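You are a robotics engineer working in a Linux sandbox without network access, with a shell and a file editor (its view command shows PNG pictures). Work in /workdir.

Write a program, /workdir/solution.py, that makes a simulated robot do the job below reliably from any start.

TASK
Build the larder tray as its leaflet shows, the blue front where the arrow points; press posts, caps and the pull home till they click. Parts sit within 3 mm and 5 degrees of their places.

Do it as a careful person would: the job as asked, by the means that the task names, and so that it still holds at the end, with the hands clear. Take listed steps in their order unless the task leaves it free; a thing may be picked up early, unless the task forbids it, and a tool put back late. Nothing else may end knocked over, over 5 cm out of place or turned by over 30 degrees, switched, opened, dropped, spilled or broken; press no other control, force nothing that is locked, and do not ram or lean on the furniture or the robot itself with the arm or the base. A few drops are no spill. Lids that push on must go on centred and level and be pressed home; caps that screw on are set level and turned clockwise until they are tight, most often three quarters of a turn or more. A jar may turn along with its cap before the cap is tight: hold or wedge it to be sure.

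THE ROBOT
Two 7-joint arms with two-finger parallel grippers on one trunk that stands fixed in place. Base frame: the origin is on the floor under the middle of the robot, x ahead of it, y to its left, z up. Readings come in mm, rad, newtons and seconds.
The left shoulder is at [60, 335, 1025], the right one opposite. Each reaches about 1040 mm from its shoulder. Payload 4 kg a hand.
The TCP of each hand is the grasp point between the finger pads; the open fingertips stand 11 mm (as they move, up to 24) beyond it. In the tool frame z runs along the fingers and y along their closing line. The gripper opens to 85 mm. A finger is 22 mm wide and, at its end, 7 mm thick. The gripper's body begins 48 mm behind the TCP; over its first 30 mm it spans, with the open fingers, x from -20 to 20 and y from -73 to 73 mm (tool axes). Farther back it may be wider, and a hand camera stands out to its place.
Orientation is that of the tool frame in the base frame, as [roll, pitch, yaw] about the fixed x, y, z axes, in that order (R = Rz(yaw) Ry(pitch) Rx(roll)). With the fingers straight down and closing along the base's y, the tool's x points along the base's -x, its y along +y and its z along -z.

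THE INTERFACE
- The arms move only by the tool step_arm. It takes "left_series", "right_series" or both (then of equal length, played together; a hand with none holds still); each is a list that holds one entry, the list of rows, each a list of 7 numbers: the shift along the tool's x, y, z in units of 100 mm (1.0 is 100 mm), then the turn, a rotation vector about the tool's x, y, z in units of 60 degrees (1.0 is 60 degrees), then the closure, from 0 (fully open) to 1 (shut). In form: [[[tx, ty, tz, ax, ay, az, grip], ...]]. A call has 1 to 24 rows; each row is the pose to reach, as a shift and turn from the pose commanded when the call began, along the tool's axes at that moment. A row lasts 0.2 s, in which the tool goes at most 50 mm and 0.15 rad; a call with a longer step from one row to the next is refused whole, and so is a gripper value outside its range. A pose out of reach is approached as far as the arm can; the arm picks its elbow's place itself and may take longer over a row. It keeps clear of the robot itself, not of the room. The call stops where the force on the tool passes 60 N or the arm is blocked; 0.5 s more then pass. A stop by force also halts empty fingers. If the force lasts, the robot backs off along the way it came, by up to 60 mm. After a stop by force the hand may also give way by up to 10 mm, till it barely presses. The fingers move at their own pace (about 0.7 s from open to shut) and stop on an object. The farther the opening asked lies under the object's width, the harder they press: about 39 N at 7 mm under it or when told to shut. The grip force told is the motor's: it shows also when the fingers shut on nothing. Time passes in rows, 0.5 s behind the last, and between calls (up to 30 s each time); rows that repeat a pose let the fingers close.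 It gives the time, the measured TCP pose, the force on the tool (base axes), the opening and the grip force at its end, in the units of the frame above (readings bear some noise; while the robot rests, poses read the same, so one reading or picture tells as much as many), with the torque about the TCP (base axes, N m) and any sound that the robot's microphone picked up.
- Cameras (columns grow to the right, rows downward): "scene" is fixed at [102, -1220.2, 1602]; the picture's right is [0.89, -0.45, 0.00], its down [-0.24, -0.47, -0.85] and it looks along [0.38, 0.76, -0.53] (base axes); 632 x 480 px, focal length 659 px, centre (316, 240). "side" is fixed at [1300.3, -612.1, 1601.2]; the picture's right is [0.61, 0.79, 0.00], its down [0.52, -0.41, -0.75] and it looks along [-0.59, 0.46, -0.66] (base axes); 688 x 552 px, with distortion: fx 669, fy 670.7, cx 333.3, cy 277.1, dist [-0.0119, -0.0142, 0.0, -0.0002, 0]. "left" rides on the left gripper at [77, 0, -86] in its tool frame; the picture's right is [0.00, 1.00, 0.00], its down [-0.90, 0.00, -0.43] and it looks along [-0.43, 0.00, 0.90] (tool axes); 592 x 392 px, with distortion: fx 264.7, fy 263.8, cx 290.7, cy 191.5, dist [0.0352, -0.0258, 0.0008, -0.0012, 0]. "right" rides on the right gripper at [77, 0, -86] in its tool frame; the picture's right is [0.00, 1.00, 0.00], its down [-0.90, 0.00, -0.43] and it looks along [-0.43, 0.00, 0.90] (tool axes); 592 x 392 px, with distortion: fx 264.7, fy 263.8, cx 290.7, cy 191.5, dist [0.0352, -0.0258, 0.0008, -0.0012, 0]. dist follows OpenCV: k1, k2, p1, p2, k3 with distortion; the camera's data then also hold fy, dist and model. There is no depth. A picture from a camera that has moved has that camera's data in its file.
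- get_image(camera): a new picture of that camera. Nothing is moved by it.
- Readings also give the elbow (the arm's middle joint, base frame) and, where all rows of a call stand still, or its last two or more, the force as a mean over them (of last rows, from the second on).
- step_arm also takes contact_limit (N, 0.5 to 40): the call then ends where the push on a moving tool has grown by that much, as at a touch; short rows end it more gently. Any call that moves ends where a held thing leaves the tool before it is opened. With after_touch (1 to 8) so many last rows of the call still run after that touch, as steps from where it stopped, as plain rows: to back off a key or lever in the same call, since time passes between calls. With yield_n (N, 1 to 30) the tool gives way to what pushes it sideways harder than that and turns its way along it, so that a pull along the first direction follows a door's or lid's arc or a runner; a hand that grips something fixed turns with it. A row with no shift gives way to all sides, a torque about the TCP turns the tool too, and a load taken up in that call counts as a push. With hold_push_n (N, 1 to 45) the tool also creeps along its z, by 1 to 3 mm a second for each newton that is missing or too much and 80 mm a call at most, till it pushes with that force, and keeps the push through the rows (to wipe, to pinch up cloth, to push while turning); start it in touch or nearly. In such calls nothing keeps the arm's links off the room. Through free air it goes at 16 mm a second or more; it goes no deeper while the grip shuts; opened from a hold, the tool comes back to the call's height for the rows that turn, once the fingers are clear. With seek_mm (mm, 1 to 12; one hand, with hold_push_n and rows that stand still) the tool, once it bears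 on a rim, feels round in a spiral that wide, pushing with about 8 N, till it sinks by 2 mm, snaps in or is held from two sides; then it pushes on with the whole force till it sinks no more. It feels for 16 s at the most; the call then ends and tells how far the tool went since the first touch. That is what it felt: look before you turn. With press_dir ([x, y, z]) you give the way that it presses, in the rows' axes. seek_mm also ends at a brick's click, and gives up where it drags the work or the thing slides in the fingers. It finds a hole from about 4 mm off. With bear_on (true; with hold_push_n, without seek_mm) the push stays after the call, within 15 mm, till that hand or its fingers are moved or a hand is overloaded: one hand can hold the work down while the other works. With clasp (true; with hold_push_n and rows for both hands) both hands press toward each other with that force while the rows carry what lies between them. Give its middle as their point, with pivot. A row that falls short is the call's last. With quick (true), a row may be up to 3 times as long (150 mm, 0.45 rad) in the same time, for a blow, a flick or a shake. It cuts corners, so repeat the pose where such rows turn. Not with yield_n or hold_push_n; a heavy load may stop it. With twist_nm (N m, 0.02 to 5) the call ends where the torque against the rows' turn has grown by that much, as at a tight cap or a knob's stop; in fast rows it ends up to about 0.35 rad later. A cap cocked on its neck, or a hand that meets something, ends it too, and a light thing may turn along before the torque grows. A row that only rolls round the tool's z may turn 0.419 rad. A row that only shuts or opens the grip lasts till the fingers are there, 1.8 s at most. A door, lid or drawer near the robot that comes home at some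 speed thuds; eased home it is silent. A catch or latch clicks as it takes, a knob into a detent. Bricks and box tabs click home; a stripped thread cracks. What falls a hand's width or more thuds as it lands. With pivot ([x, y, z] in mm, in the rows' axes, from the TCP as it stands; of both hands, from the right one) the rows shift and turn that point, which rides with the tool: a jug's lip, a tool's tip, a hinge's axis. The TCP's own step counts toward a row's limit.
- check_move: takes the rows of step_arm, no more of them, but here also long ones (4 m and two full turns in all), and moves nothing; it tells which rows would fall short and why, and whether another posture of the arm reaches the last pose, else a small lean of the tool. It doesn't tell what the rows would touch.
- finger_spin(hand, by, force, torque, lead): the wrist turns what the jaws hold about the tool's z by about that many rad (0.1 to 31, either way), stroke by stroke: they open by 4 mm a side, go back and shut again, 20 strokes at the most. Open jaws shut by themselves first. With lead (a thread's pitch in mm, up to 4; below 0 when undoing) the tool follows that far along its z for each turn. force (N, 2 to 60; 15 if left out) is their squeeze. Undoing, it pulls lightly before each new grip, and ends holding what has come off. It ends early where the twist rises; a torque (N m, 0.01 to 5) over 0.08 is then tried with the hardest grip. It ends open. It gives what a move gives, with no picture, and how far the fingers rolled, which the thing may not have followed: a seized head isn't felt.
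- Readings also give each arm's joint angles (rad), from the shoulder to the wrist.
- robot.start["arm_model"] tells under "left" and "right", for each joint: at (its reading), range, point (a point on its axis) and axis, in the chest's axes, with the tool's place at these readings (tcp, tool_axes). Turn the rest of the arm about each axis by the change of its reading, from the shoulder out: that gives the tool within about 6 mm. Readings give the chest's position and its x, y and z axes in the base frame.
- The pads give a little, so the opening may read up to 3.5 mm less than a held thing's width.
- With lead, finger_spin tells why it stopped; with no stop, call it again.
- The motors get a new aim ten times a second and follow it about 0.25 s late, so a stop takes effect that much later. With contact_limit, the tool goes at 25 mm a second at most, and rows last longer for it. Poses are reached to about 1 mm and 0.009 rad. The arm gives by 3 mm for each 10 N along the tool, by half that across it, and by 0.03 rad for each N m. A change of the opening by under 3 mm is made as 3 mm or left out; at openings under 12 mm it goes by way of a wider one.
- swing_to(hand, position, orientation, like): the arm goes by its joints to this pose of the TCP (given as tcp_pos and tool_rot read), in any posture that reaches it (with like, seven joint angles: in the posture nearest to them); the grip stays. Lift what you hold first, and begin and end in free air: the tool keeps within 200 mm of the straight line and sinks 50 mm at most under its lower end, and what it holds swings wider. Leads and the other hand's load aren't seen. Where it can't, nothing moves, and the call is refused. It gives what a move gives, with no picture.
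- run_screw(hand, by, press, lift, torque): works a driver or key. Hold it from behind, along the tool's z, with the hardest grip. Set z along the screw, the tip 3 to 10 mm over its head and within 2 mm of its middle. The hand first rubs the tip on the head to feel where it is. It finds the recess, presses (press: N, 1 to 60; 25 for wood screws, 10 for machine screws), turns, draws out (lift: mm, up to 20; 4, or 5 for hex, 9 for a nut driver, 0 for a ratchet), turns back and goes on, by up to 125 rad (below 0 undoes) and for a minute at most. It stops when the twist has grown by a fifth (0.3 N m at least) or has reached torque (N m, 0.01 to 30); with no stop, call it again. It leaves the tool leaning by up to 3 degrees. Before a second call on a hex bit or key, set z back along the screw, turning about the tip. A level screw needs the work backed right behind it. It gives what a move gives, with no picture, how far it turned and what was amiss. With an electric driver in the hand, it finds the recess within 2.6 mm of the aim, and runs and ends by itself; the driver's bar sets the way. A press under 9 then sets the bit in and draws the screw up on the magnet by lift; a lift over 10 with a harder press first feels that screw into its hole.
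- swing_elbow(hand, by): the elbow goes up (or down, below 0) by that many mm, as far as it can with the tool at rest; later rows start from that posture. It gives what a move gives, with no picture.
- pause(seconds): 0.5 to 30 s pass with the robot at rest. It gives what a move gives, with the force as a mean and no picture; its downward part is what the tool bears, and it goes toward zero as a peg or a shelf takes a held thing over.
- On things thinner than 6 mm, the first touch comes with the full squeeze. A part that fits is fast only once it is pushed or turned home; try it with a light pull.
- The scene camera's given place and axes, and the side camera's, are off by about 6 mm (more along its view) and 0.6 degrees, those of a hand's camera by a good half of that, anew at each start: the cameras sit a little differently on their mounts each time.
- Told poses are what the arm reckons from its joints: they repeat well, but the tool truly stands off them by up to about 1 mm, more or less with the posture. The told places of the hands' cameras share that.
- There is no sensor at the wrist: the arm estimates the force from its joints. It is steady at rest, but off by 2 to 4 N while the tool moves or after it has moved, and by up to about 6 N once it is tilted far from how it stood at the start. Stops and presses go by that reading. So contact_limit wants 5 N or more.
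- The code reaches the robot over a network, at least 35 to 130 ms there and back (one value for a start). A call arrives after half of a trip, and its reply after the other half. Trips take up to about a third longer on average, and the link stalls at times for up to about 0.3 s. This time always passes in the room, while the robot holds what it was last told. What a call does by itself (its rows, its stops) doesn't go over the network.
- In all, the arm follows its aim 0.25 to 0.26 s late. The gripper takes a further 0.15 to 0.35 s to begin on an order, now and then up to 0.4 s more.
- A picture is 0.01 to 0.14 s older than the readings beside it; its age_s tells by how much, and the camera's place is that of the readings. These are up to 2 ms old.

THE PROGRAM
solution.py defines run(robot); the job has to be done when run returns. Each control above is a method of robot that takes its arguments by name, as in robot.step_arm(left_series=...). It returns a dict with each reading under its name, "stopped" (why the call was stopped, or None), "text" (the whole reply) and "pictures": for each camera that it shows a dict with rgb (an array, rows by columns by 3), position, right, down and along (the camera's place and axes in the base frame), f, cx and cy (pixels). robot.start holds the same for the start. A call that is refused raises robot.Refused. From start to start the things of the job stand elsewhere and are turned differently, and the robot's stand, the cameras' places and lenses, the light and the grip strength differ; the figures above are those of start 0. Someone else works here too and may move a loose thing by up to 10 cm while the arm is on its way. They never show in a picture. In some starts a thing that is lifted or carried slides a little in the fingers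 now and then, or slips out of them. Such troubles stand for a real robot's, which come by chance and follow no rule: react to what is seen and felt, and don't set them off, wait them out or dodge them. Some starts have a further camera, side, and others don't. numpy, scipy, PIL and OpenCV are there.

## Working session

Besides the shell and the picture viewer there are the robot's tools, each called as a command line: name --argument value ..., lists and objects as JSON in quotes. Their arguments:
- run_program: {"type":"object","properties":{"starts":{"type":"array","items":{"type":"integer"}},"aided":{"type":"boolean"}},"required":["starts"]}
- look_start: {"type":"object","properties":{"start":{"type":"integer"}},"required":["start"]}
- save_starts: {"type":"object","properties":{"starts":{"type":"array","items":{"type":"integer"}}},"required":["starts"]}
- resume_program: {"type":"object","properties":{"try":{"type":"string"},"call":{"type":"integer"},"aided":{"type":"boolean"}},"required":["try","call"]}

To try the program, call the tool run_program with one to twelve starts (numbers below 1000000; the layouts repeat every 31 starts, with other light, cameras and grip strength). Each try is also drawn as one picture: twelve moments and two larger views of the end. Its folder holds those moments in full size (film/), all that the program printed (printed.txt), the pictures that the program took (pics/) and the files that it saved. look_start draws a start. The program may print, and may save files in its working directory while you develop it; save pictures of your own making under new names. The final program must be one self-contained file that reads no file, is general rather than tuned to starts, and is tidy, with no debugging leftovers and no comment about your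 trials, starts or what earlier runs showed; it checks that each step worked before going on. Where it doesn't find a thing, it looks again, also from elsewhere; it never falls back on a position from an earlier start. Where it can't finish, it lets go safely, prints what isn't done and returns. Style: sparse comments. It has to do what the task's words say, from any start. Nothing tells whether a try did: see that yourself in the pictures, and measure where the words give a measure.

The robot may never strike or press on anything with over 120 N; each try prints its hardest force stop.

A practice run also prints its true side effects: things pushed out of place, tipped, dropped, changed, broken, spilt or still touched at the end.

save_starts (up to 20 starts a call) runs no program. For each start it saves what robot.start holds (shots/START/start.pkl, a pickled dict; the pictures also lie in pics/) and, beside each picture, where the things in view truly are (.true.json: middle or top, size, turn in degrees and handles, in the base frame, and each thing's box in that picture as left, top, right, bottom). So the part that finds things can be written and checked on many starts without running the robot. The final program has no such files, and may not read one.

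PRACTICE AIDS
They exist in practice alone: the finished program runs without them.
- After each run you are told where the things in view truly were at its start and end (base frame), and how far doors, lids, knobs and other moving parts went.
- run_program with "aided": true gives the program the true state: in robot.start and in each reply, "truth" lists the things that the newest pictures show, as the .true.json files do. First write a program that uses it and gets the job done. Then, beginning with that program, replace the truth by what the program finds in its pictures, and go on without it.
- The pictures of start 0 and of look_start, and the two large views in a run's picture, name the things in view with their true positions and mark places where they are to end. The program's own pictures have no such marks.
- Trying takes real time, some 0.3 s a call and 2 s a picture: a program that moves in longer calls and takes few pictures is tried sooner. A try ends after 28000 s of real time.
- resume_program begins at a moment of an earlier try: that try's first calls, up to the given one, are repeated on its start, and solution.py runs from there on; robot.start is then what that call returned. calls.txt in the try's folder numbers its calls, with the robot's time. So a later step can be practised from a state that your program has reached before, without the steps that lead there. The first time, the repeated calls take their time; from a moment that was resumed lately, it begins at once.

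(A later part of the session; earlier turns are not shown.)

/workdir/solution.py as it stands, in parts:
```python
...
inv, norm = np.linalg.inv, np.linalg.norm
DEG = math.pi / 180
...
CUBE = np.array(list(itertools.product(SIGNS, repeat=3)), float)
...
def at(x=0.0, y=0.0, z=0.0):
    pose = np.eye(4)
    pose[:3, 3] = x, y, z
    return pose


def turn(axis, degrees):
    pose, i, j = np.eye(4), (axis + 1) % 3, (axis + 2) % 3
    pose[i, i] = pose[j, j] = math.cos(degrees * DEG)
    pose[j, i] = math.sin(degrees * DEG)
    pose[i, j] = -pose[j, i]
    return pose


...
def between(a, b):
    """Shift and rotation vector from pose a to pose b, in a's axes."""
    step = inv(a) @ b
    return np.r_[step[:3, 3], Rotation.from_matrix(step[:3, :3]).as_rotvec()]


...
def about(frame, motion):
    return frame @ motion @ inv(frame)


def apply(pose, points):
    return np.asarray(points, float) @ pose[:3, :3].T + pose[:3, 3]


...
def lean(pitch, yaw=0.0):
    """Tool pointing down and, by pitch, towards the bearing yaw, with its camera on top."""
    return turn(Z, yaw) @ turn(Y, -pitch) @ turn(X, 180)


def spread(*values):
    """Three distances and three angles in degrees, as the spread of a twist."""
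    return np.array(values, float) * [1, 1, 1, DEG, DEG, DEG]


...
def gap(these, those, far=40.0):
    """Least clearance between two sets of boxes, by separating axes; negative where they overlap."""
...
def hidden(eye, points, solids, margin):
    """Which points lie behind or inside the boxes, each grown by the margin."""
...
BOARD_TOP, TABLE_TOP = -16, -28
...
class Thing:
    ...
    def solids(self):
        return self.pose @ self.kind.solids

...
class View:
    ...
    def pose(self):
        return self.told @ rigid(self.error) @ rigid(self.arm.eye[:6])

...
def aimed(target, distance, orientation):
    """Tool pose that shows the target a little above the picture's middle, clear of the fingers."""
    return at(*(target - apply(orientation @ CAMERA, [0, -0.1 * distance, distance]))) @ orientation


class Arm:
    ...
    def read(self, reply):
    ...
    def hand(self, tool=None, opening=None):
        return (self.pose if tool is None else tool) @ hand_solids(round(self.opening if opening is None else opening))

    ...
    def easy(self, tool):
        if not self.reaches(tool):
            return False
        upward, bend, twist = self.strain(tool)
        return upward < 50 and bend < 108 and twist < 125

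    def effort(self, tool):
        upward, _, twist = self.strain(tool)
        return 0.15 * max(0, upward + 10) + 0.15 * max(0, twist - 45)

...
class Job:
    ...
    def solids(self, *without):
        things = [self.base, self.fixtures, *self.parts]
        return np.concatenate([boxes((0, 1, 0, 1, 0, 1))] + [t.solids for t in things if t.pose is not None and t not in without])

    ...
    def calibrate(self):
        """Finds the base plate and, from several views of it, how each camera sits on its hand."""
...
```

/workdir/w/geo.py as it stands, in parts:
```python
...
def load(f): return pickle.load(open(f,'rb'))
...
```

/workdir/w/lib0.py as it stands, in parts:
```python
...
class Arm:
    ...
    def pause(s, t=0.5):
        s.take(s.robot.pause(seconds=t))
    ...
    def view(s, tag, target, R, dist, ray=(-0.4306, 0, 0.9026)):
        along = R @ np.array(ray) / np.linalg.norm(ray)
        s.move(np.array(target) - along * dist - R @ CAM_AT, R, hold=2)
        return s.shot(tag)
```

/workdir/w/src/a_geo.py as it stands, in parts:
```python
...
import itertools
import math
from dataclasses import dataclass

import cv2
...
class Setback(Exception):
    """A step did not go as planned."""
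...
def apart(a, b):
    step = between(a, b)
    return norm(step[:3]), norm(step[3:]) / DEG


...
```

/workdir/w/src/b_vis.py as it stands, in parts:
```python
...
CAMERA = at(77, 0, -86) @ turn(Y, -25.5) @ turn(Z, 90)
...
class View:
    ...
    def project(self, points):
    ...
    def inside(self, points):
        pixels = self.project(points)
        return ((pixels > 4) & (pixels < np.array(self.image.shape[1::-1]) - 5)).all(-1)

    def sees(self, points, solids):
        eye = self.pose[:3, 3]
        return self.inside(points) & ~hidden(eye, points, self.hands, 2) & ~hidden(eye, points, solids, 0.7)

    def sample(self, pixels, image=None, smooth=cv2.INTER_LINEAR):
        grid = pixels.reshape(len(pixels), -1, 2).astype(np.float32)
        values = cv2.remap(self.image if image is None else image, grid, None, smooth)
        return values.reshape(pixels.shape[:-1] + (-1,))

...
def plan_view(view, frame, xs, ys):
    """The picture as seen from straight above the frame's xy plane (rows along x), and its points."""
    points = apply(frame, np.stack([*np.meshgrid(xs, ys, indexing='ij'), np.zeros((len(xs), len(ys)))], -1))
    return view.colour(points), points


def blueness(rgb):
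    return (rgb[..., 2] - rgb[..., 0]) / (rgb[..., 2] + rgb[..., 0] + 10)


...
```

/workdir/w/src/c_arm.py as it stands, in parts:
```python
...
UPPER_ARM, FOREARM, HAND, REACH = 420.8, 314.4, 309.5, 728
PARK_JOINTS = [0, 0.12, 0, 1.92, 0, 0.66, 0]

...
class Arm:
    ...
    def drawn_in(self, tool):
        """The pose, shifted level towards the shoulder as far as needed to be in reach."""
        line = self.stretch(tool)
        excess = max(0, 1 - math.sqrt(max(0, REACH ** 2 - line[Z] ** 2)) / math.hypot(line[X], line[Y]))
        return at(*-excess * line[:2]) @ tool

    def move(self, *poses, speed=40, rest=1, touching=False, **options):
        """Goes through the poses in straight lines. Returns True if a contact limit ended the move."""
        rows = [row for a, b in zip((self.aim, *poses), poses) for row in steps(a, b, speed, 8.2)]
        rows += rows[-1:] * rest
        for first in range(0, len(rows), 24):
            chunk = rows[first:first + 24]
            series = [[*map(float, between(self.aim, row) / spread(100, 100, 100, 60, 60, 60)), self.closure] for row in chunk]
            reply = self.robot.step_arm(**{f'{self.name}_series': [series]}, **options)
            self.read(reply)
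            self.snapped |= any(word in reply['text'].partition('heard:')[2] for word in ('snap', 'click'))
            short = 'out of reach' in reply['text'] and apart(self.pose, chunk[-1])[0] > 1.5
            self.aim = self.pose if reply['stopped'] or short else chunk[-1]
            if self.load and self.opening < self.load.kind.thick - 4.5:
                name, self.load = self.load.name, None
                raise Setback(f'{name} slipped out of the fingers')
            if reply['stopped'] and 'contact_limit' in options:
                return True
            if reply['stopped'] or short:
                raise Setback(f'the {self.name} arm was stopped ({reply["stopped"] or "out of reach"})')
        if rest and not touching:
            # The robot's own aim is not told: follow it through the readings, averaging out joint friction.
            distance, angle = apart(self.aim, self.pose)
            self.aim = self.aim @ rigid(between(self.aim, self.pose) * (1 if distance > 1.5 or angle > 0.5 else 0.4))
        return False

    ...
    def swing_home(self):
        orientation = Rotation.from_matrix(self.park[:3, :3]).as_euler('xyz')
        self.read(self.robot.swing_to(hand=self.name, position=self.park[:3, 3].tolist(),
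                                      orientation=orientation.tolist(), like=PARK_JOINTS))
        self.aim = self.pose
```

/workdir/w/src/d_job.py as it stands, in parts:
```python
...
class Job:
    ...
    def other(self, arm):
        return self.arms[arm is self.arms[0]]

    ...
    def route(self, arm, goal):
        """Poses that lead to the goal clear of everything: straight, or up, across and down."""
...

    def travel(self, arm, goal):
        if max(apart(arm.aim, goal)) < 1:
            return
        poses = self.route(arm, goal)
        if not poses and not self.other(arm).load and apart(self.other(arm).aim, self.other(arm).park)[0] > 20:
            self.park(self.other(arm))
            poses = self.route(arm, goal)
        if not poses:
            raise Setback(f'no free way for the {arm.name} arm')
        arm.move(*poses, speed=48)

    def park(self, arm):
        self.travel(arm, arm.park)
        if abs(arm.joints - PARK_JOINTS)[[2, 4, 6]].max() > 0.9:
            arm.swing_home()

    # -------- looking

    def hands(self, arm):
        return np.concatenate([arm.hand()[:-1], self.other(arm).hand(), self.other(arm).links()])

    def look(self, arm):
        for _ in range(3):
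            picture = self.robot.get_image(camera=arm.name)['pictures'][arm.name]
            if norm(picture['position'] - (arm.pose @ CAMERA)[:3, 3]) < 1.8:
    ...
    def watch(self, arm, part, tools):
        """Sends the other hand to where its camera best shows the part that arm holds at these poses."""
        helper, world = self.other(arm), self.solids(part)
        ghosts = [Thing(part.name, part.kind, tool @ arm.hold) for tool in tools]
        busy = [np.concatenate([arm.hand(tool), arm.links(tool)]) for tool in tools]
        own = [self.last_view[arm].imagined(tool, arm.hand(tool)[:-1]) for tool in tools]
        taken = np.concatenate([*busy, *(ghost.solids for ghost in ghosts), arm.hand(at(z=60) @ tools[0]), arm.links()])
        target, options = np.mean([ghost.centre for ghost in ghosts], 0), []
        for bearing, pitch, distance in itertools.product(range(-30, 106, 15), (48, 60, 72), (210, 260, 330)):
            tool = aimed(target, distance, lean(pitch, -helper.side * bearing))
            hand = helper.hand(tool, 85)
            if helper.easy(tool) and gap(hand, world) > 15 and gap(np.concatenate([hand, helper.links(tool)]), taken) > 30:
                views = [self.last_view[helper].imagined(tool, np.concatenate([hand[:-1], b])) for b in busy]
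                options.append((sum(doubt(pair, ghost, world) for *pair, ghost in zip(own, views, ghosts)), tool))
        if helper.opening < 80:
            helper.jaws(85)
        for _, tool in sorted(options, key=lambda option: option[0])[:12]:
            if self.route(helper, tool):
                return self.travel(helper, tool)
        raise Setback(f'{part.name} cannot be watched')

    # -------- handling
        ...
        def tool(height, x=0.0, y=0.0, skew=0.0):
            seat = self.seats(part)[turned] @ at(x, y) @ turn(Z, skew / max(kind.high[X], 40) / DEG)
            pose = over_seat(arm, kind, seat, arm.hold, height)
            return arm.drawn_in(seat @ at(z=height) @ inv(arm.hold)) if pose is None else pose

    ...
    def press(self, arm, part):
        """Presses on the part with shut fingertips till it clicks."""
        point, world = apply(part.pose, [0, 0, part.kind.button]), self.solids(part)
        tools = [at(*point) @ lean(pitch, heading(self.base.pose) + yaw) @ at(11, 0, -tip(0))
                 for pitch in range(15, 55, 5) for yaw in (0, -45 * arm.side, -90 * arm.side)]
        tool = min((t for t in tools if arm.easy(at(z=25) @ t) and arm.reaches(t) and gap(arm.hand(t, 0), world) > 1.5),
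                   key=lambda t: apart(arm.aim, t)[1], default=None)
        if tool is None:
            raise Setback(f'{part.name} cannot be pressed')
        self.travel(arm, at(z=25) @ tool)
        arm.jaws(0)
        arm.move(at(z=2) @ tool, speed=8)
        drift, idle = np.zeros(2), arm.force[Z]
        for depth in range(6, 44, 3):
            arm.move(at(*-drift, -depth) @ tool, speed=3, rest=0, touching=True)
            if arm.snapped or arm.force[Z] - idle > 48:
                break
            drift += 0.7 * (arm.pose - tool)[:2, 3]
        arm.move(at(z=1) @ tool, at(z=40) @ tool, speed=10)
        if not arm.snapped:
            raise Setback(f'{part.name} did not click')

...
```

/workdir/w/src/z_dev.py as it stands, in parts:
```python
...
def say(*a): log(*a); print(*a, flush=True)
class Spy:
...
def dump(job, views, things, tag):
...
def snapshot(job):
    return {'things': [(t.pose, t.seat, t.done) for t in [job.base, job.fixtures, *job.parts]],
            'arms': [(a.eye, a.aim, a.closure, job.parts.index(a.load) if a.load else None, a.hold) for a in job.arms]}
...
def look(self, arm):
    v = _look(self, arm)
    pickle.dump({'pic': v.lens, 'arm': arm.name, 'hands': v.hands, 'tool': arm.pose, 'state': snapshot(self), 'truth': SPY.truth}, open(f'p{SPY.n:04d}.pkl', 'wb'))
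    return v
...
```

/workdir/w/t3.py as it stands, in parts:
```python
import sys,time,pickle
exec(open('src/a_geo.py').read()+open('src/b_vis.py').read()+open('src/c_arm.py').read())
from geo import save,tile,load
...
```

```bash
cd /workdir/runs; f(){ sed 's/step_arm //; s/ w [0-9. ]* q/ q/' | cut -c1-175; }; for r in 21 5 9; do echo $r; grep plan 015_start$r/log.txt | tail -1; tail -7 015_start$r/moves.txt | f; done; echo; grep " r " 015_start21/moves.txt | awk '$1>290' | f | head -12
```

```text
21
  plan front panel: right pitch 20 head 0 tcp [-3.72  0.   94.73] roll 0 strain [-47.1  47.9  16.1] (15.0, 0) (0.1s)
334 516.9 r 9 p [759.2, -547.5, 909.4] f [-0.2, 0.7, -1.2] q [-0.04  0.99  0.82  0.97  2.23 -1.16 -2.38] e [ 413 -353 1253] 
335 517.6 r 1 p [759.1, -547.3, 909.4] f [-0.2, 0.7, -1.2] q [-0.04  0.99  0.82  0.97  2.23 -1.16 -2.38] e [ 413 -352 1253] 
337 519.6 r 5 p [758.7, -547.7, 849.5] f [-1.2, 0.5, 0.1] q [-0.03  1.05  0.79  1.04  2.18 -1.04 -2.31] e [ 426 -350 1231] 
338 520.7 r 1 p [758.7, -547.9, 849.8] f [-1.6, 0.4, 0.7] q [-0.03  1.05  0.79  1.04  2.18 -1.04 -2.31] e [ 426 -350 1231] 
339 521.9 r 3 p [758.7, -547.9, 849.8] f [-0.8, -0.2, 0.0] q [-0.03  1.05  0.79  1.05  2.18 -1.04 -2.31] e [ 426 -349 1231] 
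340 523.7 r 4 p [758.6, -547.7, 877.2] f [-0.6, 0.5, -0.9] q [-0.03  1.02  0.82  1.01  2.2  -1.1  -2.34] e [ 420 -349 1241] 
341 528.4 r 20 p [713.4, -42.6, 976.0] f [-0.7, 0.7, -0.9] q [ 0.92  1.24  1.82  0.93  1.67 -1.61 -3.06] e [ 314  -20 1154] right hand out of reach, approached as far as the a
5
  plan post 3: right pitch 20 head 90 tcp [-0.   -1.9  85.35] roll 0 strain [-61.89  69.79  98.85] (35.0, 0) (0.0s)
91 144.6 r 2 p [807.4, -230.6, 896.0] f [-1.0, 2.0, 18.7] q [-0.16  1.14 -1.04  0.87 -2.03 -1.19  2.53] e [ 434 -400 1205] 
92 145.6 r 2 p [808.0, -230.4, 895.9] f [-1.3, 2.1, 21.5] q [-0.16  1.14 -1.04  0.87 -2.03 -1.18  2.53] e [ 434 -401 1205] 
93 146.5 r 2 p [807.5, -230.5, 895.8] f [-1.3, 2.5, 24.8] q [-0.17  1.14 -1.04  0.88 -2.02 -1.18  2.52] e [ 433 -402 1206] 
94 147.5 r 2 p [806.7, -231.1, 894.9] f [-4.5, 1.9, 27.5] q [-0.17  1.14 -1.04  0.88 -2.02 -1.18  2.52] e [ 433 -402 1206] heard: snap
95 149.6 r 8 p [807.0, -230.6, 936.8] f [-0.2, 2.5, 1.7] q [-0.13  1.11 -1.07  0.76 -2.06 -1.29  2.6 ] e [ 431 -388 1216] 
96 154.3 l 20 p [500.3, 420.0, 1044.7] f [1.6, 0.7, 0.5] q [ 0.43  0.07  0.78  1.9  -0.28  0.79  0.5 ] e [  96  322 1444] 
97 156.3 r 13 p [741.0, -303.9, 926.6] f [0.8, 1.4, 1.7] q [-0.5   1.38 -1.85  1.11 -1.59 -1.55  3.06] e [ 416 -538 1110] right hand out of reach, approached as far as the arm
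9
  plan post 2: left pitch 35 head -90 tcp [ 0.    3.37 85.  ] roll 0 strain [-42.39  55.69  37.31] (35.0, 1) (0.0s)
90 151.1 l 2 p [800.3, -80.6, 897.0] f [-1.8, 2.1, 14.9] q [ 0.78  1.16  0.57  0.62 -0.2   0.89 -0.59] e [ 341   63 1190] 
91 152.1 l 2 p [800.1, -80.9, 896.9] f [-1.2, 0.8, 16.2] q [ 0.78  1.16  0.57  0.64 -0.2   0.87 -0.59] e [ 339   63 1191] 
92 153.1 l 2 p [800.6, -81.6, 896.7] f [-2.3, 0.7, 19.7] q [ 0.78  1.16  0.58  0.64 -0.2   0.87 -0.59] e [ 339   62 1191] 
93 154.2 l 2 p [800.3, -80.4, 896.7] f [-1.7, 0.1, 21.0] q [ 0.78  1.15  0.57  0.65 -0.2   0.86 -0.59] e [ 338   62 1193] 
94 155.2 l 2 p [800.8, -80.9, 896.4] f [-0.8, 1.1, 23.3] q [ 0.79  1.15  0.57  0.66 -0.2   0.85 -0.59] e [ 337   62 1193] 
95 156.2 l 2 p [799.7, -81.6, 896.5] f [-1.2, 0.1, 25.3] q [ 0.79  1.15  0.58  0.67 -0.2   0.84 -0.59] e [ 336   61 1195] 
96 157.8 l 2 p [801.2, -81.2, 897.2] f [0.2, 0.5, 3.1] q [ 0.79  1.14  0.57  0.68 -0.19  0.82 -0.59] e [ 335   62 1196] stops so far: 1 | stopped in row 2 (left hand): the arm

307 475.5 r 14 p [759.1, -496.4, 912.0] f [0.1, 0.3, -0.3] q [ 0.07  0.95  0.85  1.05  2.24 -1.12 -2.42] e [ 406 -313 1264] 
308 477.0 r 1 p [759.1, -496.1, 912.2] f [0.0, 0.3, -0.4] q [ 0.07  0.95  0.85  1.05  2.24 -1.12 -2.41] e [ 406 -313 1264] 
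310 478.9 r 5 p [758.2, -494.5, 849.6] f [0.0, -0.4, 0.3] q [ 0.07  1.01  0.79  1.14  2.19 -0.99 -2.35] e [ 419 -312 1244] 
311 480.2 r 1 p [758.2, -494.8, 849.9] f [-0.4, -0.6, 0.3] q [ 0.07  1.01  0.79  1.14  2.19 -0.99 -2.35] e [ 419 -312 1244] 
312 481.4 r 3 p [758.2, -494.9, 849.9] f [-0.3, -0.7, 0.3] q [ 0.07  1.01  0.79  1.14  2.19 -0.99 -2.35] e [ 419 -312 1244] 
313 483.2 r 4 p [758.5, -495.0, 877.5] f [-0.7, 0.4, -0.4] q [ 0.07  0.98  0.81  1.1   2.21 -1.04 -2.38] e [ 412 -312 1254] 
314 486.0 r 11 p [711.1, -278.8, 971.8] f [-0.5, 0.5, -0.9] q [ 0.58  0.77  0.96  1.29  2.39 -1.05 -2.74] e [ 313 -176 1324] 
319 494.8 r 2 p [711.2, -279.2, 972.0] f [0.3, 0.8, -0.9] q [ 0.57  0.77  0.96  1.28  2.39 -1.06 -2.74] e [ 314 -178 1323] 
320 496.1 r 4 p [710.2, -278.8, 959.9] f [-0.4, 0.4, -1.0] q [ 0.57  0.78  0.95  1.31  2.38 -1.04 -2.74] e [ 316 -174 1320] 
321 497.8 r 6 p [710.8, -279.3, 953.8] f [0.4, 0.9, -0.1] q [ 0.57  0.79  0.95  1.31  2.37 -1.03 -2.73] e [ 319 -174 1318] 
324 499.9 r 4 p [710.5, -279.2, 944.4] f [0.1, 0.9, 0.3] q [ 0.57  0.79  0.94  1.33  2.35 -1.   -2.71] e [ 320 -173 1316] 
325 501.6 r 6 p [710.1, -279.3, 937.2] f [0.0, -0.1, -0.1] q [ 0.57  0.8   0.94  1.34  2.35 -0.99 -2.7 ] e [ 322 -172 1314] 
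```

```bash
cd /workdir/w; cat > ex7.py <<'E'
def run(robot):
    np.set_printoptions(precision=1, suppress=True)
    arm = Arm(robot, 'left'); arm.closure = 1.0
    top = arm.pose
    def show(r, tag):
        arm.read(r); ex = ' | '.join(l for l in r['text'].split('\n') if not l.startswith(('left_', 'right_', 'chest', 't:')) and l.strip())
        print(tag, r['t'], between(top, arm.pose)[3:] / DEG, arm.pose[:3, 3], arm.force, ex[-200:])
    down = (arm.pose[:3, :3].T @ [0, 0, -1]).tolist()
    for f in (12, 22, 32, 42):
        r = robot.step_arm(left_series=[[[0, 0, 0, 0, 0, 0, 1]] * 6], hold_push_n=f, press_dir=down); show(r, f)
        if 'snap' in r['text']: break
    show(robot.pause(seconds=0.5), 'pause')
    for k in range(3):
        show(robot.step_arm(left_series=[[[*(-0.1 * np.array(down)), 0, 0, 0, 1]] * 2]), 'up')
    r = robot.check_move(left_series=[[[0, 0, -0.5, 0, 0, 0, 1], [0, 0, -0.5, 0, 0, -3.5, 1]]]); print(r.keys(), r['text'][:600])
    r = robot.check_move(left_series=[[[0, 0, -0.5, 0, 0, 0, 1]]]); print(r['text'][:300])
E
cat src/[a-y]_*.py ex7.py > ../solution.py
```

```text
(no output)
```

resume_program --try "runs/015_start9" --call 85

```text
start 9: the program ran to its end; ended at 158 s after 10 calls; force stops 0; side effects: wp post1 is still touched; picture: runs/016_start9/film.png
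truly, at the start (base frame, mm): side pane middle [695.0, 490.0, 785.0], turned 0.0 degrees; gallery rail middle [695.0, 335.0, 770.0], turned 0.0 degrees; side pane middle [695.0, 440.0, 785.0], turned 0.0 degrees; gallery rail middle [695.0, 287.0, 770.0], turned 0.0 degrees; front panel middle [763.0, -348.0, 803.0], turned -90.0 degrees; back panel middle [763.0, -296.0, 803.0], turned -90.0 degrees; long divider middle [695.0, 388.0, 781.0], turned 0.0 degrees; cross divider middle [763.0, -244.0, 781.0], turned -90.0 degrees; cross divider middle [763.0, -192.0, 781.0], turned -90.0 degrees; corner post middle [625.0, -171.0, 811.0], turned -90.0 degrees; post cap middle [715.0, -384.0, 753.0], turned -177.0 degrees; corner post middle [625.0, -227.0, 811.0], turned -90.0 degrees; post cap middle [540.0, -81.0, 758.0], turned -158.0 degrees; corner post middle [625.0, -283.0, 811.0], turned -90.0 degrees; post cap middle [610.0, -385.0, 753.0], turned -94.0 degrees; corner post middle [625.0, -339.0, 811.0], turned -90.0 degrees
truly, at the end (base frame, mm): side pane middle [695.0, 490.0, 785.0], turned 0.0 degrees; gallery rail middle [695.0, 335.0, 770.0], turned 0.0 degrees; side pane middle [695.0, 440.0, 785.0], turned 0.0 degrees; gallery rail middle [695.0, 287.0, 770.0], turned 0.0 degrees; front panel middle [763.0, -348.0, 803.0], turned -90.0 degrees; back panel middle [763.0, -296.0, 803.0], turned -90.0 degrees; long divider middle [695.0, 388.0, 781.0], turned 0.0 degrees; cross divider middle [763.0, -244.0, 781.0], turned -90.0 degrees; cross divider middle [763.0, -192.0, 781.0], turned -90.0 degrees; corner post middle [805.0, 219.0, 814.0], turned 1.0 degrees; post cap middle [715.0, -385.0, 753.0], turned -177.0 degrees; corner post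 middle [804.0, -81.0, 815.0], turned 1.0 degrees; post cap middle [540.0, -81.0, 758.0], turned -158.0 degrees; corner post middle [625.0, -283.0, 811.0], turned -90.0 degrees; post cap middle [610.0, -385.0, 753.0], turned -92.0 degrees; corner post middle [625.0, -339.0, 811.0], turned -90.0 degrees
12 147.5 [-0.4  0.9 -0.2] [801.4 -82.1 897. ] [-1.1  1.2 10.5] left joints allow a turn about the tool's z of: [3.84, -2.618]
22 149.4 [-0.8  1.7 -0.3] [803.5 -83.7 896.6] [-1.2  1.4 21.7] left joints allow a turn about the tool's z of: [3.84, -2.618]
32 151.7 [-0.9  2.4 -0.5] [806.1 -83.6 893.8] [-0.3 -0.5 -0.4] left joints allow a turn about the tool's z of: [4.014, -2.618] | stops so far: 1 | stopped in row 6 (left hand): the arm was blocked; the commanded pose is now the measured one
42 153.6 [-1.9  4.3 -0.6] [811.1 -88.5 889.7] [-1.2  2.9 24.4] left joints allow a turn about the tool's z of: [4.014, -2.618] | stops so far: 1
pause 154.7 [-1.9  4.3 -0.6] [811.2 -88.5 889.7] [-1.1  2.7 24.4] stops so far: 1
up 155.7 [-1.9  3.9 -0.7] [809.2 -87.8 889.6] [ 0.9  1.2 16. ] left joints allow a turn about the tool's z of: [4.014, -2.618] | stops so far: 1
up 156.8 [-1.5  3.3 -0.6] [807.7 -85.9 890.6] [0.3 0.  8.9] left joints allow a turn about the tool's z of: [4.014, -2.618] | stops so far: 1
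up 157.8 [-1.1  2.6 -0.4] [806.1 -84.1 891.3] [0.7 0.8 2.6] left joints allow a turn about the tool's z of: [4.014, -2.618] | stops so far: 1
dict_keys(['stopped', 'text', 'left hand would fall short', 'pictures']) left hand would fall short: row 2 (row 2: joint 7 at its end (1 is at the shoulder); short by 0.0 mm and 0.82 rad; another posture of the arm reaches the last pose)
every row is in reach
```

```bash
cd /workdir/w; cat > ex7.py <<'E'
def run(robot):
    np.set_printoptions(precision=1, suppress=True)
    arm = Arm(robot, 'left'); arm.closure = 1.0
    top = at(z=-2.7) @ arm.pose
    out = top[:3, 3] - arm.shoulder; L = math.hypot(*out[:2])
    frame = at(*arm.shoulder) @ turn(Z, math.atan2(out[1], out[0]) / DEG)
    def sunk(d): return about(frame, turn(Y, d / L / DEG)) @ top
    def go(ds):
        rows = [[*map(float, between(arm.aim, sunk(d)) / spread(100, 100, 100, 60, 60, 60)), 1.0] for d in ds]
        r = robot.step_arm(left_series=[rows]); arm.read(r); arm.aim = arm.pose if r['stopped'] else sunk(ds[-1])
        ex = ' | '.join(l for l in r['text'].split('\n') if not l.startswith(('left_', 'left j', 'right_', 'chest', 't:')) and l.strip())
        print(ds, r['t'], between(top, arm.pose)[3:] / DEG, arm.pose[:3, 3], arm.force, ex[-130:])
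    for d in (6, 12, 18, 24, 28): go([d, d])
    go([10, 10])
    for D in (34, 40, 46, 52, 58):
        go([D, 10, 10]); go([D, D, 10, 10])
    go([-20, -20])
E
cat src/[a-y]_*.py ex7.py > ../solution.py
```

```text
(no output)
```

resume_program --try "runs/015_start9" --call 85

```text
start 9: the program ran to its end; ended at 166 s after 17 calls; force stops 0; side effects: none; picture: runs/017_start9/film.png
truly, at the start (base frame, mm): side pane middle [695.0, 490.0, 785.0], turned 0.0 degrees; gallery rail middle [695.0, 335.0, 770.0], turned 0.0 degrees; side pane middle [695.0, 440.0, 785.0], turned 0.0 degrees; gallery rail middle [695.0, 287.0, 770.0], turned 0.0 degrees; front panel middle [763.0, -348.0, 803.0], turned -90.0 degrees; back panel middle [763.0, -296.0, 803.0], turned -90.0 degrees; long divider middle [695.0, 388.0, 781.0], turned 0.0 degrees; cross divider middle [763.0, -244.0, 781.0], turned -90.0 degrees; cross divider middle [763.0, -192.0, 781.0], turned -90.0 degrees; corner post middle [625.0, -171.0, 811.0], turned -90.0 degrees; post cap middle [715.0, -384.0, 753.0], turned -177.0 degrees; corner post middle [625.0, -227.0, 811.0], turned -90.0 degrees; post cap middle [540.0, -81.0, 758.0], turned -158.0 degrees; corner post middle [625.0, -283.0, 811.0], turned -90.0 degrees; post cap middle [610.0, -385.0, 753.0], turned -94.0 degrees; corner post middle [625.0, -339.0, 811.0], turned -90.0 degrees
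truly, at the end (base frame, mm): side pane middle [695.0, 490.0, 785.0], turned 0.0 degrees; gallery rail middle [695.0, 335.0, 770.0], turned 0.0 degrees; side pane middle [695.0, 440.0, 785.0], turned 0.0 degrees; gallery rail middle [695.0, 287.0, 770.0], turned 0.0 degrees; front panel middle [763.0, -348.0, 803.0], turned -90.0 degrees; back panel middle [763.0, -296.0, 803.0], turned -90.0 degrees; long divider middle [695.0, 388.0, 781.0], turned 0.0 degrees; cross divider middle [763.0, -244.0, 781.0], turned -90.0 degrees; cross divider middle [763.0, -192.0, 781.0], turned -90.0 degrees; corner post middle [805.0, 219.0, 814.0], turned 1.0 degrees; post cap middle [715.0, -385.0, 753.0], turned -177.0 degrees; corner post middle [805.0, -81.0, 814.0], turned 0.0 degrees; post cap middle [540.0, -81.0, 758.0], turned -158.0 degrees; corner post middle [625.0, -283.0, 811.0], turned -90.0 degrees; post cap middle [610.0, -385.0, 753.0], turned -92.0 degrees; corner post middle [625.0, -339.0, 811.0], turned -90.0 degrees
[6, 6] 146.7 [-0.2  0.3 -0.1] [799.7 -80.5 897.1] [-1.2  1.9  4.7] 
[12, 12] 147.7 [-0.   0.2  0.1] [799.9 -81.  897. ] [-1.8  0.5  9.8] 
[18, 18] 148.8 [-0.   0.2  0.3] [800.3 -81.2 897. ] [-0.3  0.5 14.9] 
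[24, 24] 149.8 [-0.1  0.2  0.1] [800.5 -81.6 896.9] [-0.8  2.2 19.2] 
[28, 28] 150.8 [-0.1  0.5  0. ] [800.1 -82.1 897. ] [-0.8  1.8 22.9] 
[10, 10] 151.9 [0.  0.2 0.2] [799.8 -81.  897.1] [0.2 0.9 9.6] 
[34, 10, 10] 153.1 [-0.1  0.2  0.2] [799.9 -81.4 897.1] [-2.1  0.2  9.1] 
[34, 34, 10, 10] 154.5 [ 0.2  0.2 -0. ] [799.7 -81.2 897.1] [-1.6  0.6  9.4] 
[40, 10, 10] 155.8 [-0.2  0.2  0.2] [800.9 -81.1 897.3] [-1.5  0.2  8.6] 
[40, 40, 10, 10] 157.2 [0.  0.3 0.1] [800.2 -80.  896.1] [-0.2  0.6  9.3] heard: snap
[46, 10, 10] 158.4 [ 0.  -0.1  0.1] [800.3 -80.  896.1] [1.1 1.2 7.5] 
[46, 46, 10, 10] 159.9 [-0.1 -0.2  0.2] [800.3 -80.  896.1] [1.5 0.7 6.5] 
[52, 10, 10] 161.1 [0.  0.1 0.2] [800.2 -80.1 896.1] [-0.3  1.6  7.7] 
[52, 52, 10, 10] 162.5 [ 0.   0.  -0.1] [800.3 -80.1 896.1] [-0.5  2.9  9. ] 
[58, 10, 10] 163.8 [-0.   0.2 -0.1] [800.1 -80.1 896.1] [1.9 1.1 8.5] 
[58, 58, 10, 10] 165.2 [-0.1  0.2  0.2] [800.2 -80.2 896.1] [-0.4  2.5  7.4] 
[-20, -20] 166.2 [-0.5  1.3 -0.2] [802.6 -81.7 916.2] [0.  0.5 0.1]
```

```bash
cd /workdir/w; python3 - <<'E'
p='src/c_arm.py'; s=open(p).read()
s=s.replace('''    def move(self, *poses''','''    def sunk(self, tool, force):
        """The pose to aim at for a downward push at this one: the arm gives way about its shoulder."""
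        x, y = tool[:2, 3] - self.shoulder[:2]
        frame = at(*self.shoulder) @ turn(Z, math.atan2(y, x) / DEG)
        return about(frame, turn(Y, force * math.hypot(x, y) / SHOULDER_STIFFNESS / DEG)) @ tool

    def series(self, poses):
        rows = [[*map(float, between(self.aim, pose) / spread(100, 100, 100, 60, 60, 60)), self.closure] for pose in poses]
        return {f'{self.name}_series': [rows]}

    def can_follow(self, poses):
        text = self.robot.check_move(**self.series(poses[::-math.ceil(len(poses) / 24)][::-1]))['text']
        shortfalls = re.findall(r'short by ([\\d.]+) mm and ([\\d.]+) rad', text)
        return 'at its end' not in text and all(float(mm) < 3 and float(rad) < 0.02 for mm, rad in shortfalls)

    def tangled(self):
        return (abs(self.joints[[2, 4, 6]]) > [1.3, 1.1, 2.2]).any()

    def move(self, *poses''')
s=s.replace('''            series = [[*map(float, between(self.aim, row) / spread(100, 100, 100, 60, 60, 60)), self.closure] for row in chunk]
            reply = self.robot.step_arm(**{f'{self.name}_series': [series]}, **options)''','''            reply = self.robot.step_arm(**self.series(chunk), **options)''')
s=s.replace("PARK_JOINTS = [","SHOULDER_STIFFNESS = 6e5    # N mm / rad\nPARK_JOINTS = [")
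open(p,'w').write(s)
p='src/a_geo.py'; s=open(p).read()
s=s.replace("import math\n","import math\nimport re\n")
open(p,'w').write(s)
p='src/d_job.py'; s=open(p).read()
a=s.index("    def travel(self"); b=s.index("    # -------- looking")
s=s[:a]+'''    def try_travel(self, arm, goal):
        if max(apart(arm.aim, goal)) < 1:
            return True
        poses = self.route(arm, goal)
        if not poses or not arm.can_follow(poses):
            return False
        arm.move(*poses, speed=48)
        return True

    def travel(self, arm, goal):
        if self.try_travel(arm, goal):
            return
        for each in (self.other(arm), arm):
            if each is arm or not each.load:
                self.park(each)
                if self.try_travel(arm, goal):
                    return
        raise Setback(f'no free way for the {arm.name} arm')

    def park(self, arm):
        """Takes the arm out of the way and gives it its plain posture."""
        arrived = self.try_travel(arm, arm.park)
        if not arrived:
            rise = at(z=max(0, arm.park[2, 3] - arm.aim[2, 3]))
            if not any(self.try_travel(arm, arm.drawn_in(at(-back, arm.side * out) @ rise @ arm.aim))
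                       for back, out in ((100, 150), (100, 0), (0, 0), (0, -100))):
                raise Setback(f'the {arm.name} arm cannot withdraw')
        if not arrived or abs(arm.joints[[2, 4, 6]]).max() > 0.9:
            arm.swing_home()

'''+s[b:]
s=s.replace('''        for _, tool in sorted(options, key=lambda option: option[0])[:12]:
            if self.route(helper, tool):
                return self.travel(helper, tool)
        raise Setback(f'{part.name} cannot be watched')
''','''        if not any(self.try_travel(helper, tool) for _, tool in sorted(options, key=lambda option: option[0])[:20]):
            raise Setback(f'{part.name} cannot be watched')
''')
s=s.replace('''            self.park(self.other(arm))
            self.travel(arm, at(z=60) @ tool)''','''            self.park(self.other(arm))
            if arm.tangled():
                self.park(arm)
            self.travel(arm, at(z=60) @ tool)''')
a=s.index("        drift, idle = np.zeros(2)"); b=s.index("        if not arm.snapped:\n            raise Setback(f'{part.name} did not click')")
s=s[:a]+'''        light = arm.sunk(tool, 9)
        arm.move(light, speed=3, touching=True)
        for force in range(17, 53, 5):
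            if not arm.snapped:
                arm.move(*[arm.sunk(tool, force)] * 2, light, speed=49, touching=True)
        arm.move(at(z=1) @ tool, at(z=40) @ tool, speed=10)
'''+s[b:]
open(p,'w').write(s)
E
cat > t6.py <<'E'
import sys,time,pickle,glob
exec(''.join(open(f).read() for f in sorted(glob.glob('src/[a-y]_*.py'))))
np.set_printoptions(precision=2,suppress=True,linewidth=200)
ims=[]
for r,f in (('015_start21','p0017'),('015_start5','p0017'),('015_start20','p0017'),('015_start9','p0017')):
    d=pickle.load(open(f'../runs/{r}/{f}.pkl','rb')); im=np.array(d['pic']['rgb'],np.float32); s=cv2.GaussianBlur(im,None,0.8)
    w=-blueness(s); print(r,d['arm'],np.median(w[350:390,100:200]),im[350:390,100:200].mean((0,1)))
    g=np.clip((w+0.15)/0.55*255,0,255).astype(np.uint8)
    ims.append(np.hstack([im.astype(np.uint8)[...,::-1],cv2.applyColorMap(g,cv2.COLORMAP_TURBO)]))
cv2.imwrite('a.png',np.vstack(ims))
E
python3 t6.py
```

```text
015_start21 right 0.07615144 [65.17 62.05 54.8 ]
015_start5 right 0.07048713 [74.69 68.21 59.35]
015_start20 right 0.033170536 [69.02 65.74 59.78]
015_start9 right 0.13581237 [71.1  61.04 50.27]
```

View /workdir/w/a.png

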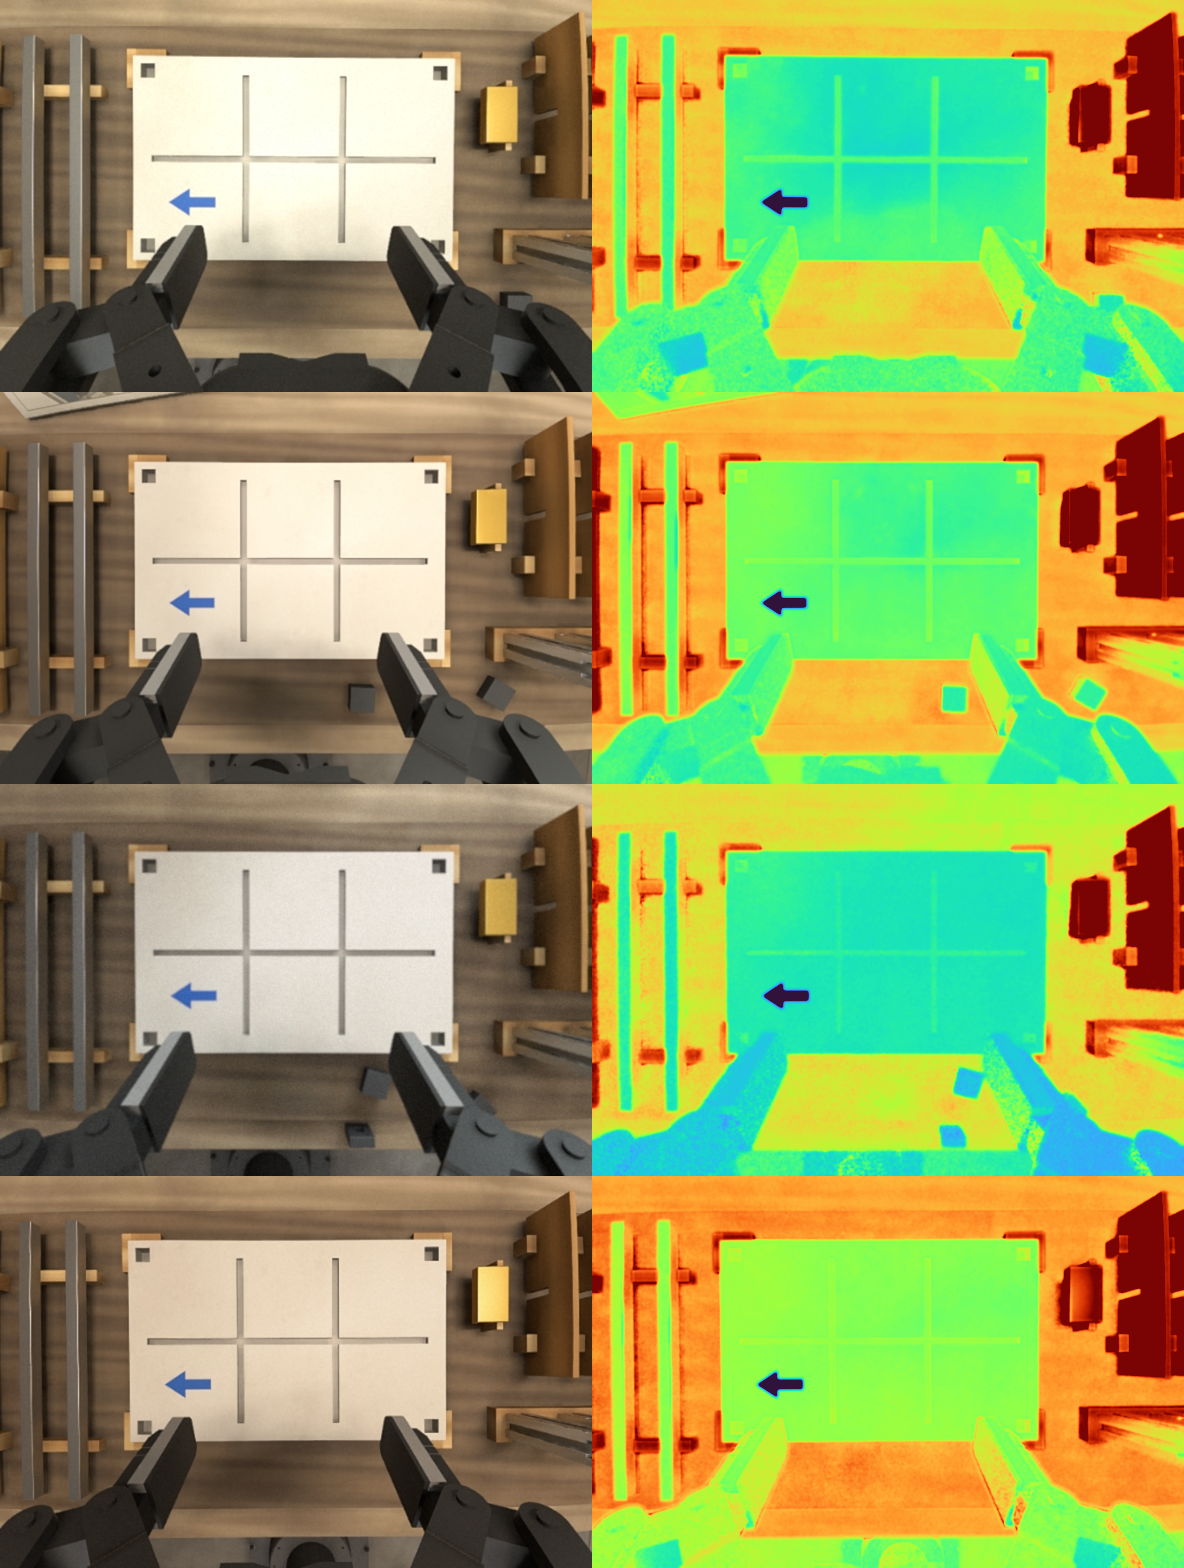

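```bash
cd /workdir/w; cat >> src/b_vis.py <<'E'

def greyness(view, frame):
    """Per pixel: 0 for the colour of the wood, 1 for the grey of the gripper and the caps."""
    tint = blueness(cv2.GaussianBlur(view.image, None, 0.8))
    wood = apply(frame, [(x, y, BOARD_TOP) for x in range(-250, 200, 15) for y in range(-560, 561, 15)])
    warm = np.percentile(view.sample(view.project(wood[view.inside(wood)]), tint), 30)
    grey = max(np.median(tint[-len(tint) // 10:]), warm + 0.12)
    return np.clip((tint - warm) / (grey - warm), 0, 1).astype(np.float32)


def grey_spots(view, frame, solids):
    """Places on the table where the picture shows something grey of about a cap's size."""
    _, points = plan_view(view, frame @ at(z=BOARD_TOP + 6), np.arange(-250, 210, 2.5), np.arange(-580, 580, 2.5))
    mask = (view.sample(view.project(points), greyness(view, frame))[..., 0] > 0.6) & view.inside(points)
    mask[mask] = view.sees(points[mask], solids)
    count, labels = cv2.connectedComponents(cv2.morphologyEx(mask.astype(np.uint8), cv2.MORPH_OPEN, np.ones((4, 4))))
    blobs = [points[labels == k] for k in range(1, count)]
    return [blob.mean(0) for blob in blobs if len(blob) > 30 and np.ptp(blob, axis=0).max() < 75]

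E
cat > ex8.py <<'E'
def close_ups(self, point, count=3):
    world, options = self.solids(), []
    for arm, bearing, pitch in itertools.product(self.arms, range(-90, 91, 30), (10, 25, 40, 55)):
        tool = aimed(point, 155, lean(pitch, bearing))
        eye = (tool @ CAMERA)[:3, 3]
        if arm.easy(tool) and gap(arm.hand(tool, 85), world) > 15 and not hidden(eye, point + CUBE * [14, 14, 1], world, 0).any():
            options.append((arm, tool, (eye - point) / norm(eye - point)))
    views, rays = [], []
    while options and len(views) < count:
        def cost(o):
            arm, tool, ray = o
            return (arm.effort(tool) + 0.03 * apart(arm.aim, tool)[0] + 0.1 * apart(arm.aim, tool)[1] - 30 * ray[Z]
                    + sum(max(0, 40 - math.acos(min(1, ray @ other)) / DEG) for other in rays))
        arm, tool, ray = options.pop(min(range(len(options)), key=lambda k: cost(options[k])))
        if self.try_travel(arm, tool):
            views.append(self.look(arm)); rays.append(ray)
    return views
def run(robot):
    global SPY, T0
    T0 = time.time(); SPY = Spy(robot); job = Job(SPY); job.calibrate()
    spots = []
    for a, x, y, pitch, d in ((1, -150, -330, 15, 330), (1, -150, -60, 15, 330), (1, 20, -470, 25, 300), (0, 160, 0, 25, 330)):
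        arm = job.arms[a]; job.travel(arm, arm.drawn_in(aimed(apply(job.base.pose, [x, y, -16]), d, lean(pitch)))); v = job.look(arm)
        new = [s for s in grey_spots(v, job.base.pose, job.solids()) if all(norm(s - o) > 22 for o in spots)]
        say(SPY.n, [apply(inv(job.base.pose), s)[:2].round().tolist() for s in new]); spots += new
        if len(spots) >= 4: break
    job.park(job.arms[0]); out = []
    for s in spots:
        vs = close_ups(job, s); out.append((s, [(v.arm.name, v.lens, v.hands) for v in vs]))
    pickle.dump({'caps': out, 'state': snapshot(job), 'truth': robot.start.get('truth')}, open('caps.pkl', 'wb'))
    say([len(o[1]) for o in out], SPY.n)
E
echo '{}' > cfg.json; cat src/[a-y]_*.py src/z_dev.py ex8.py > ../solution.py
```

```text
(no output)
```

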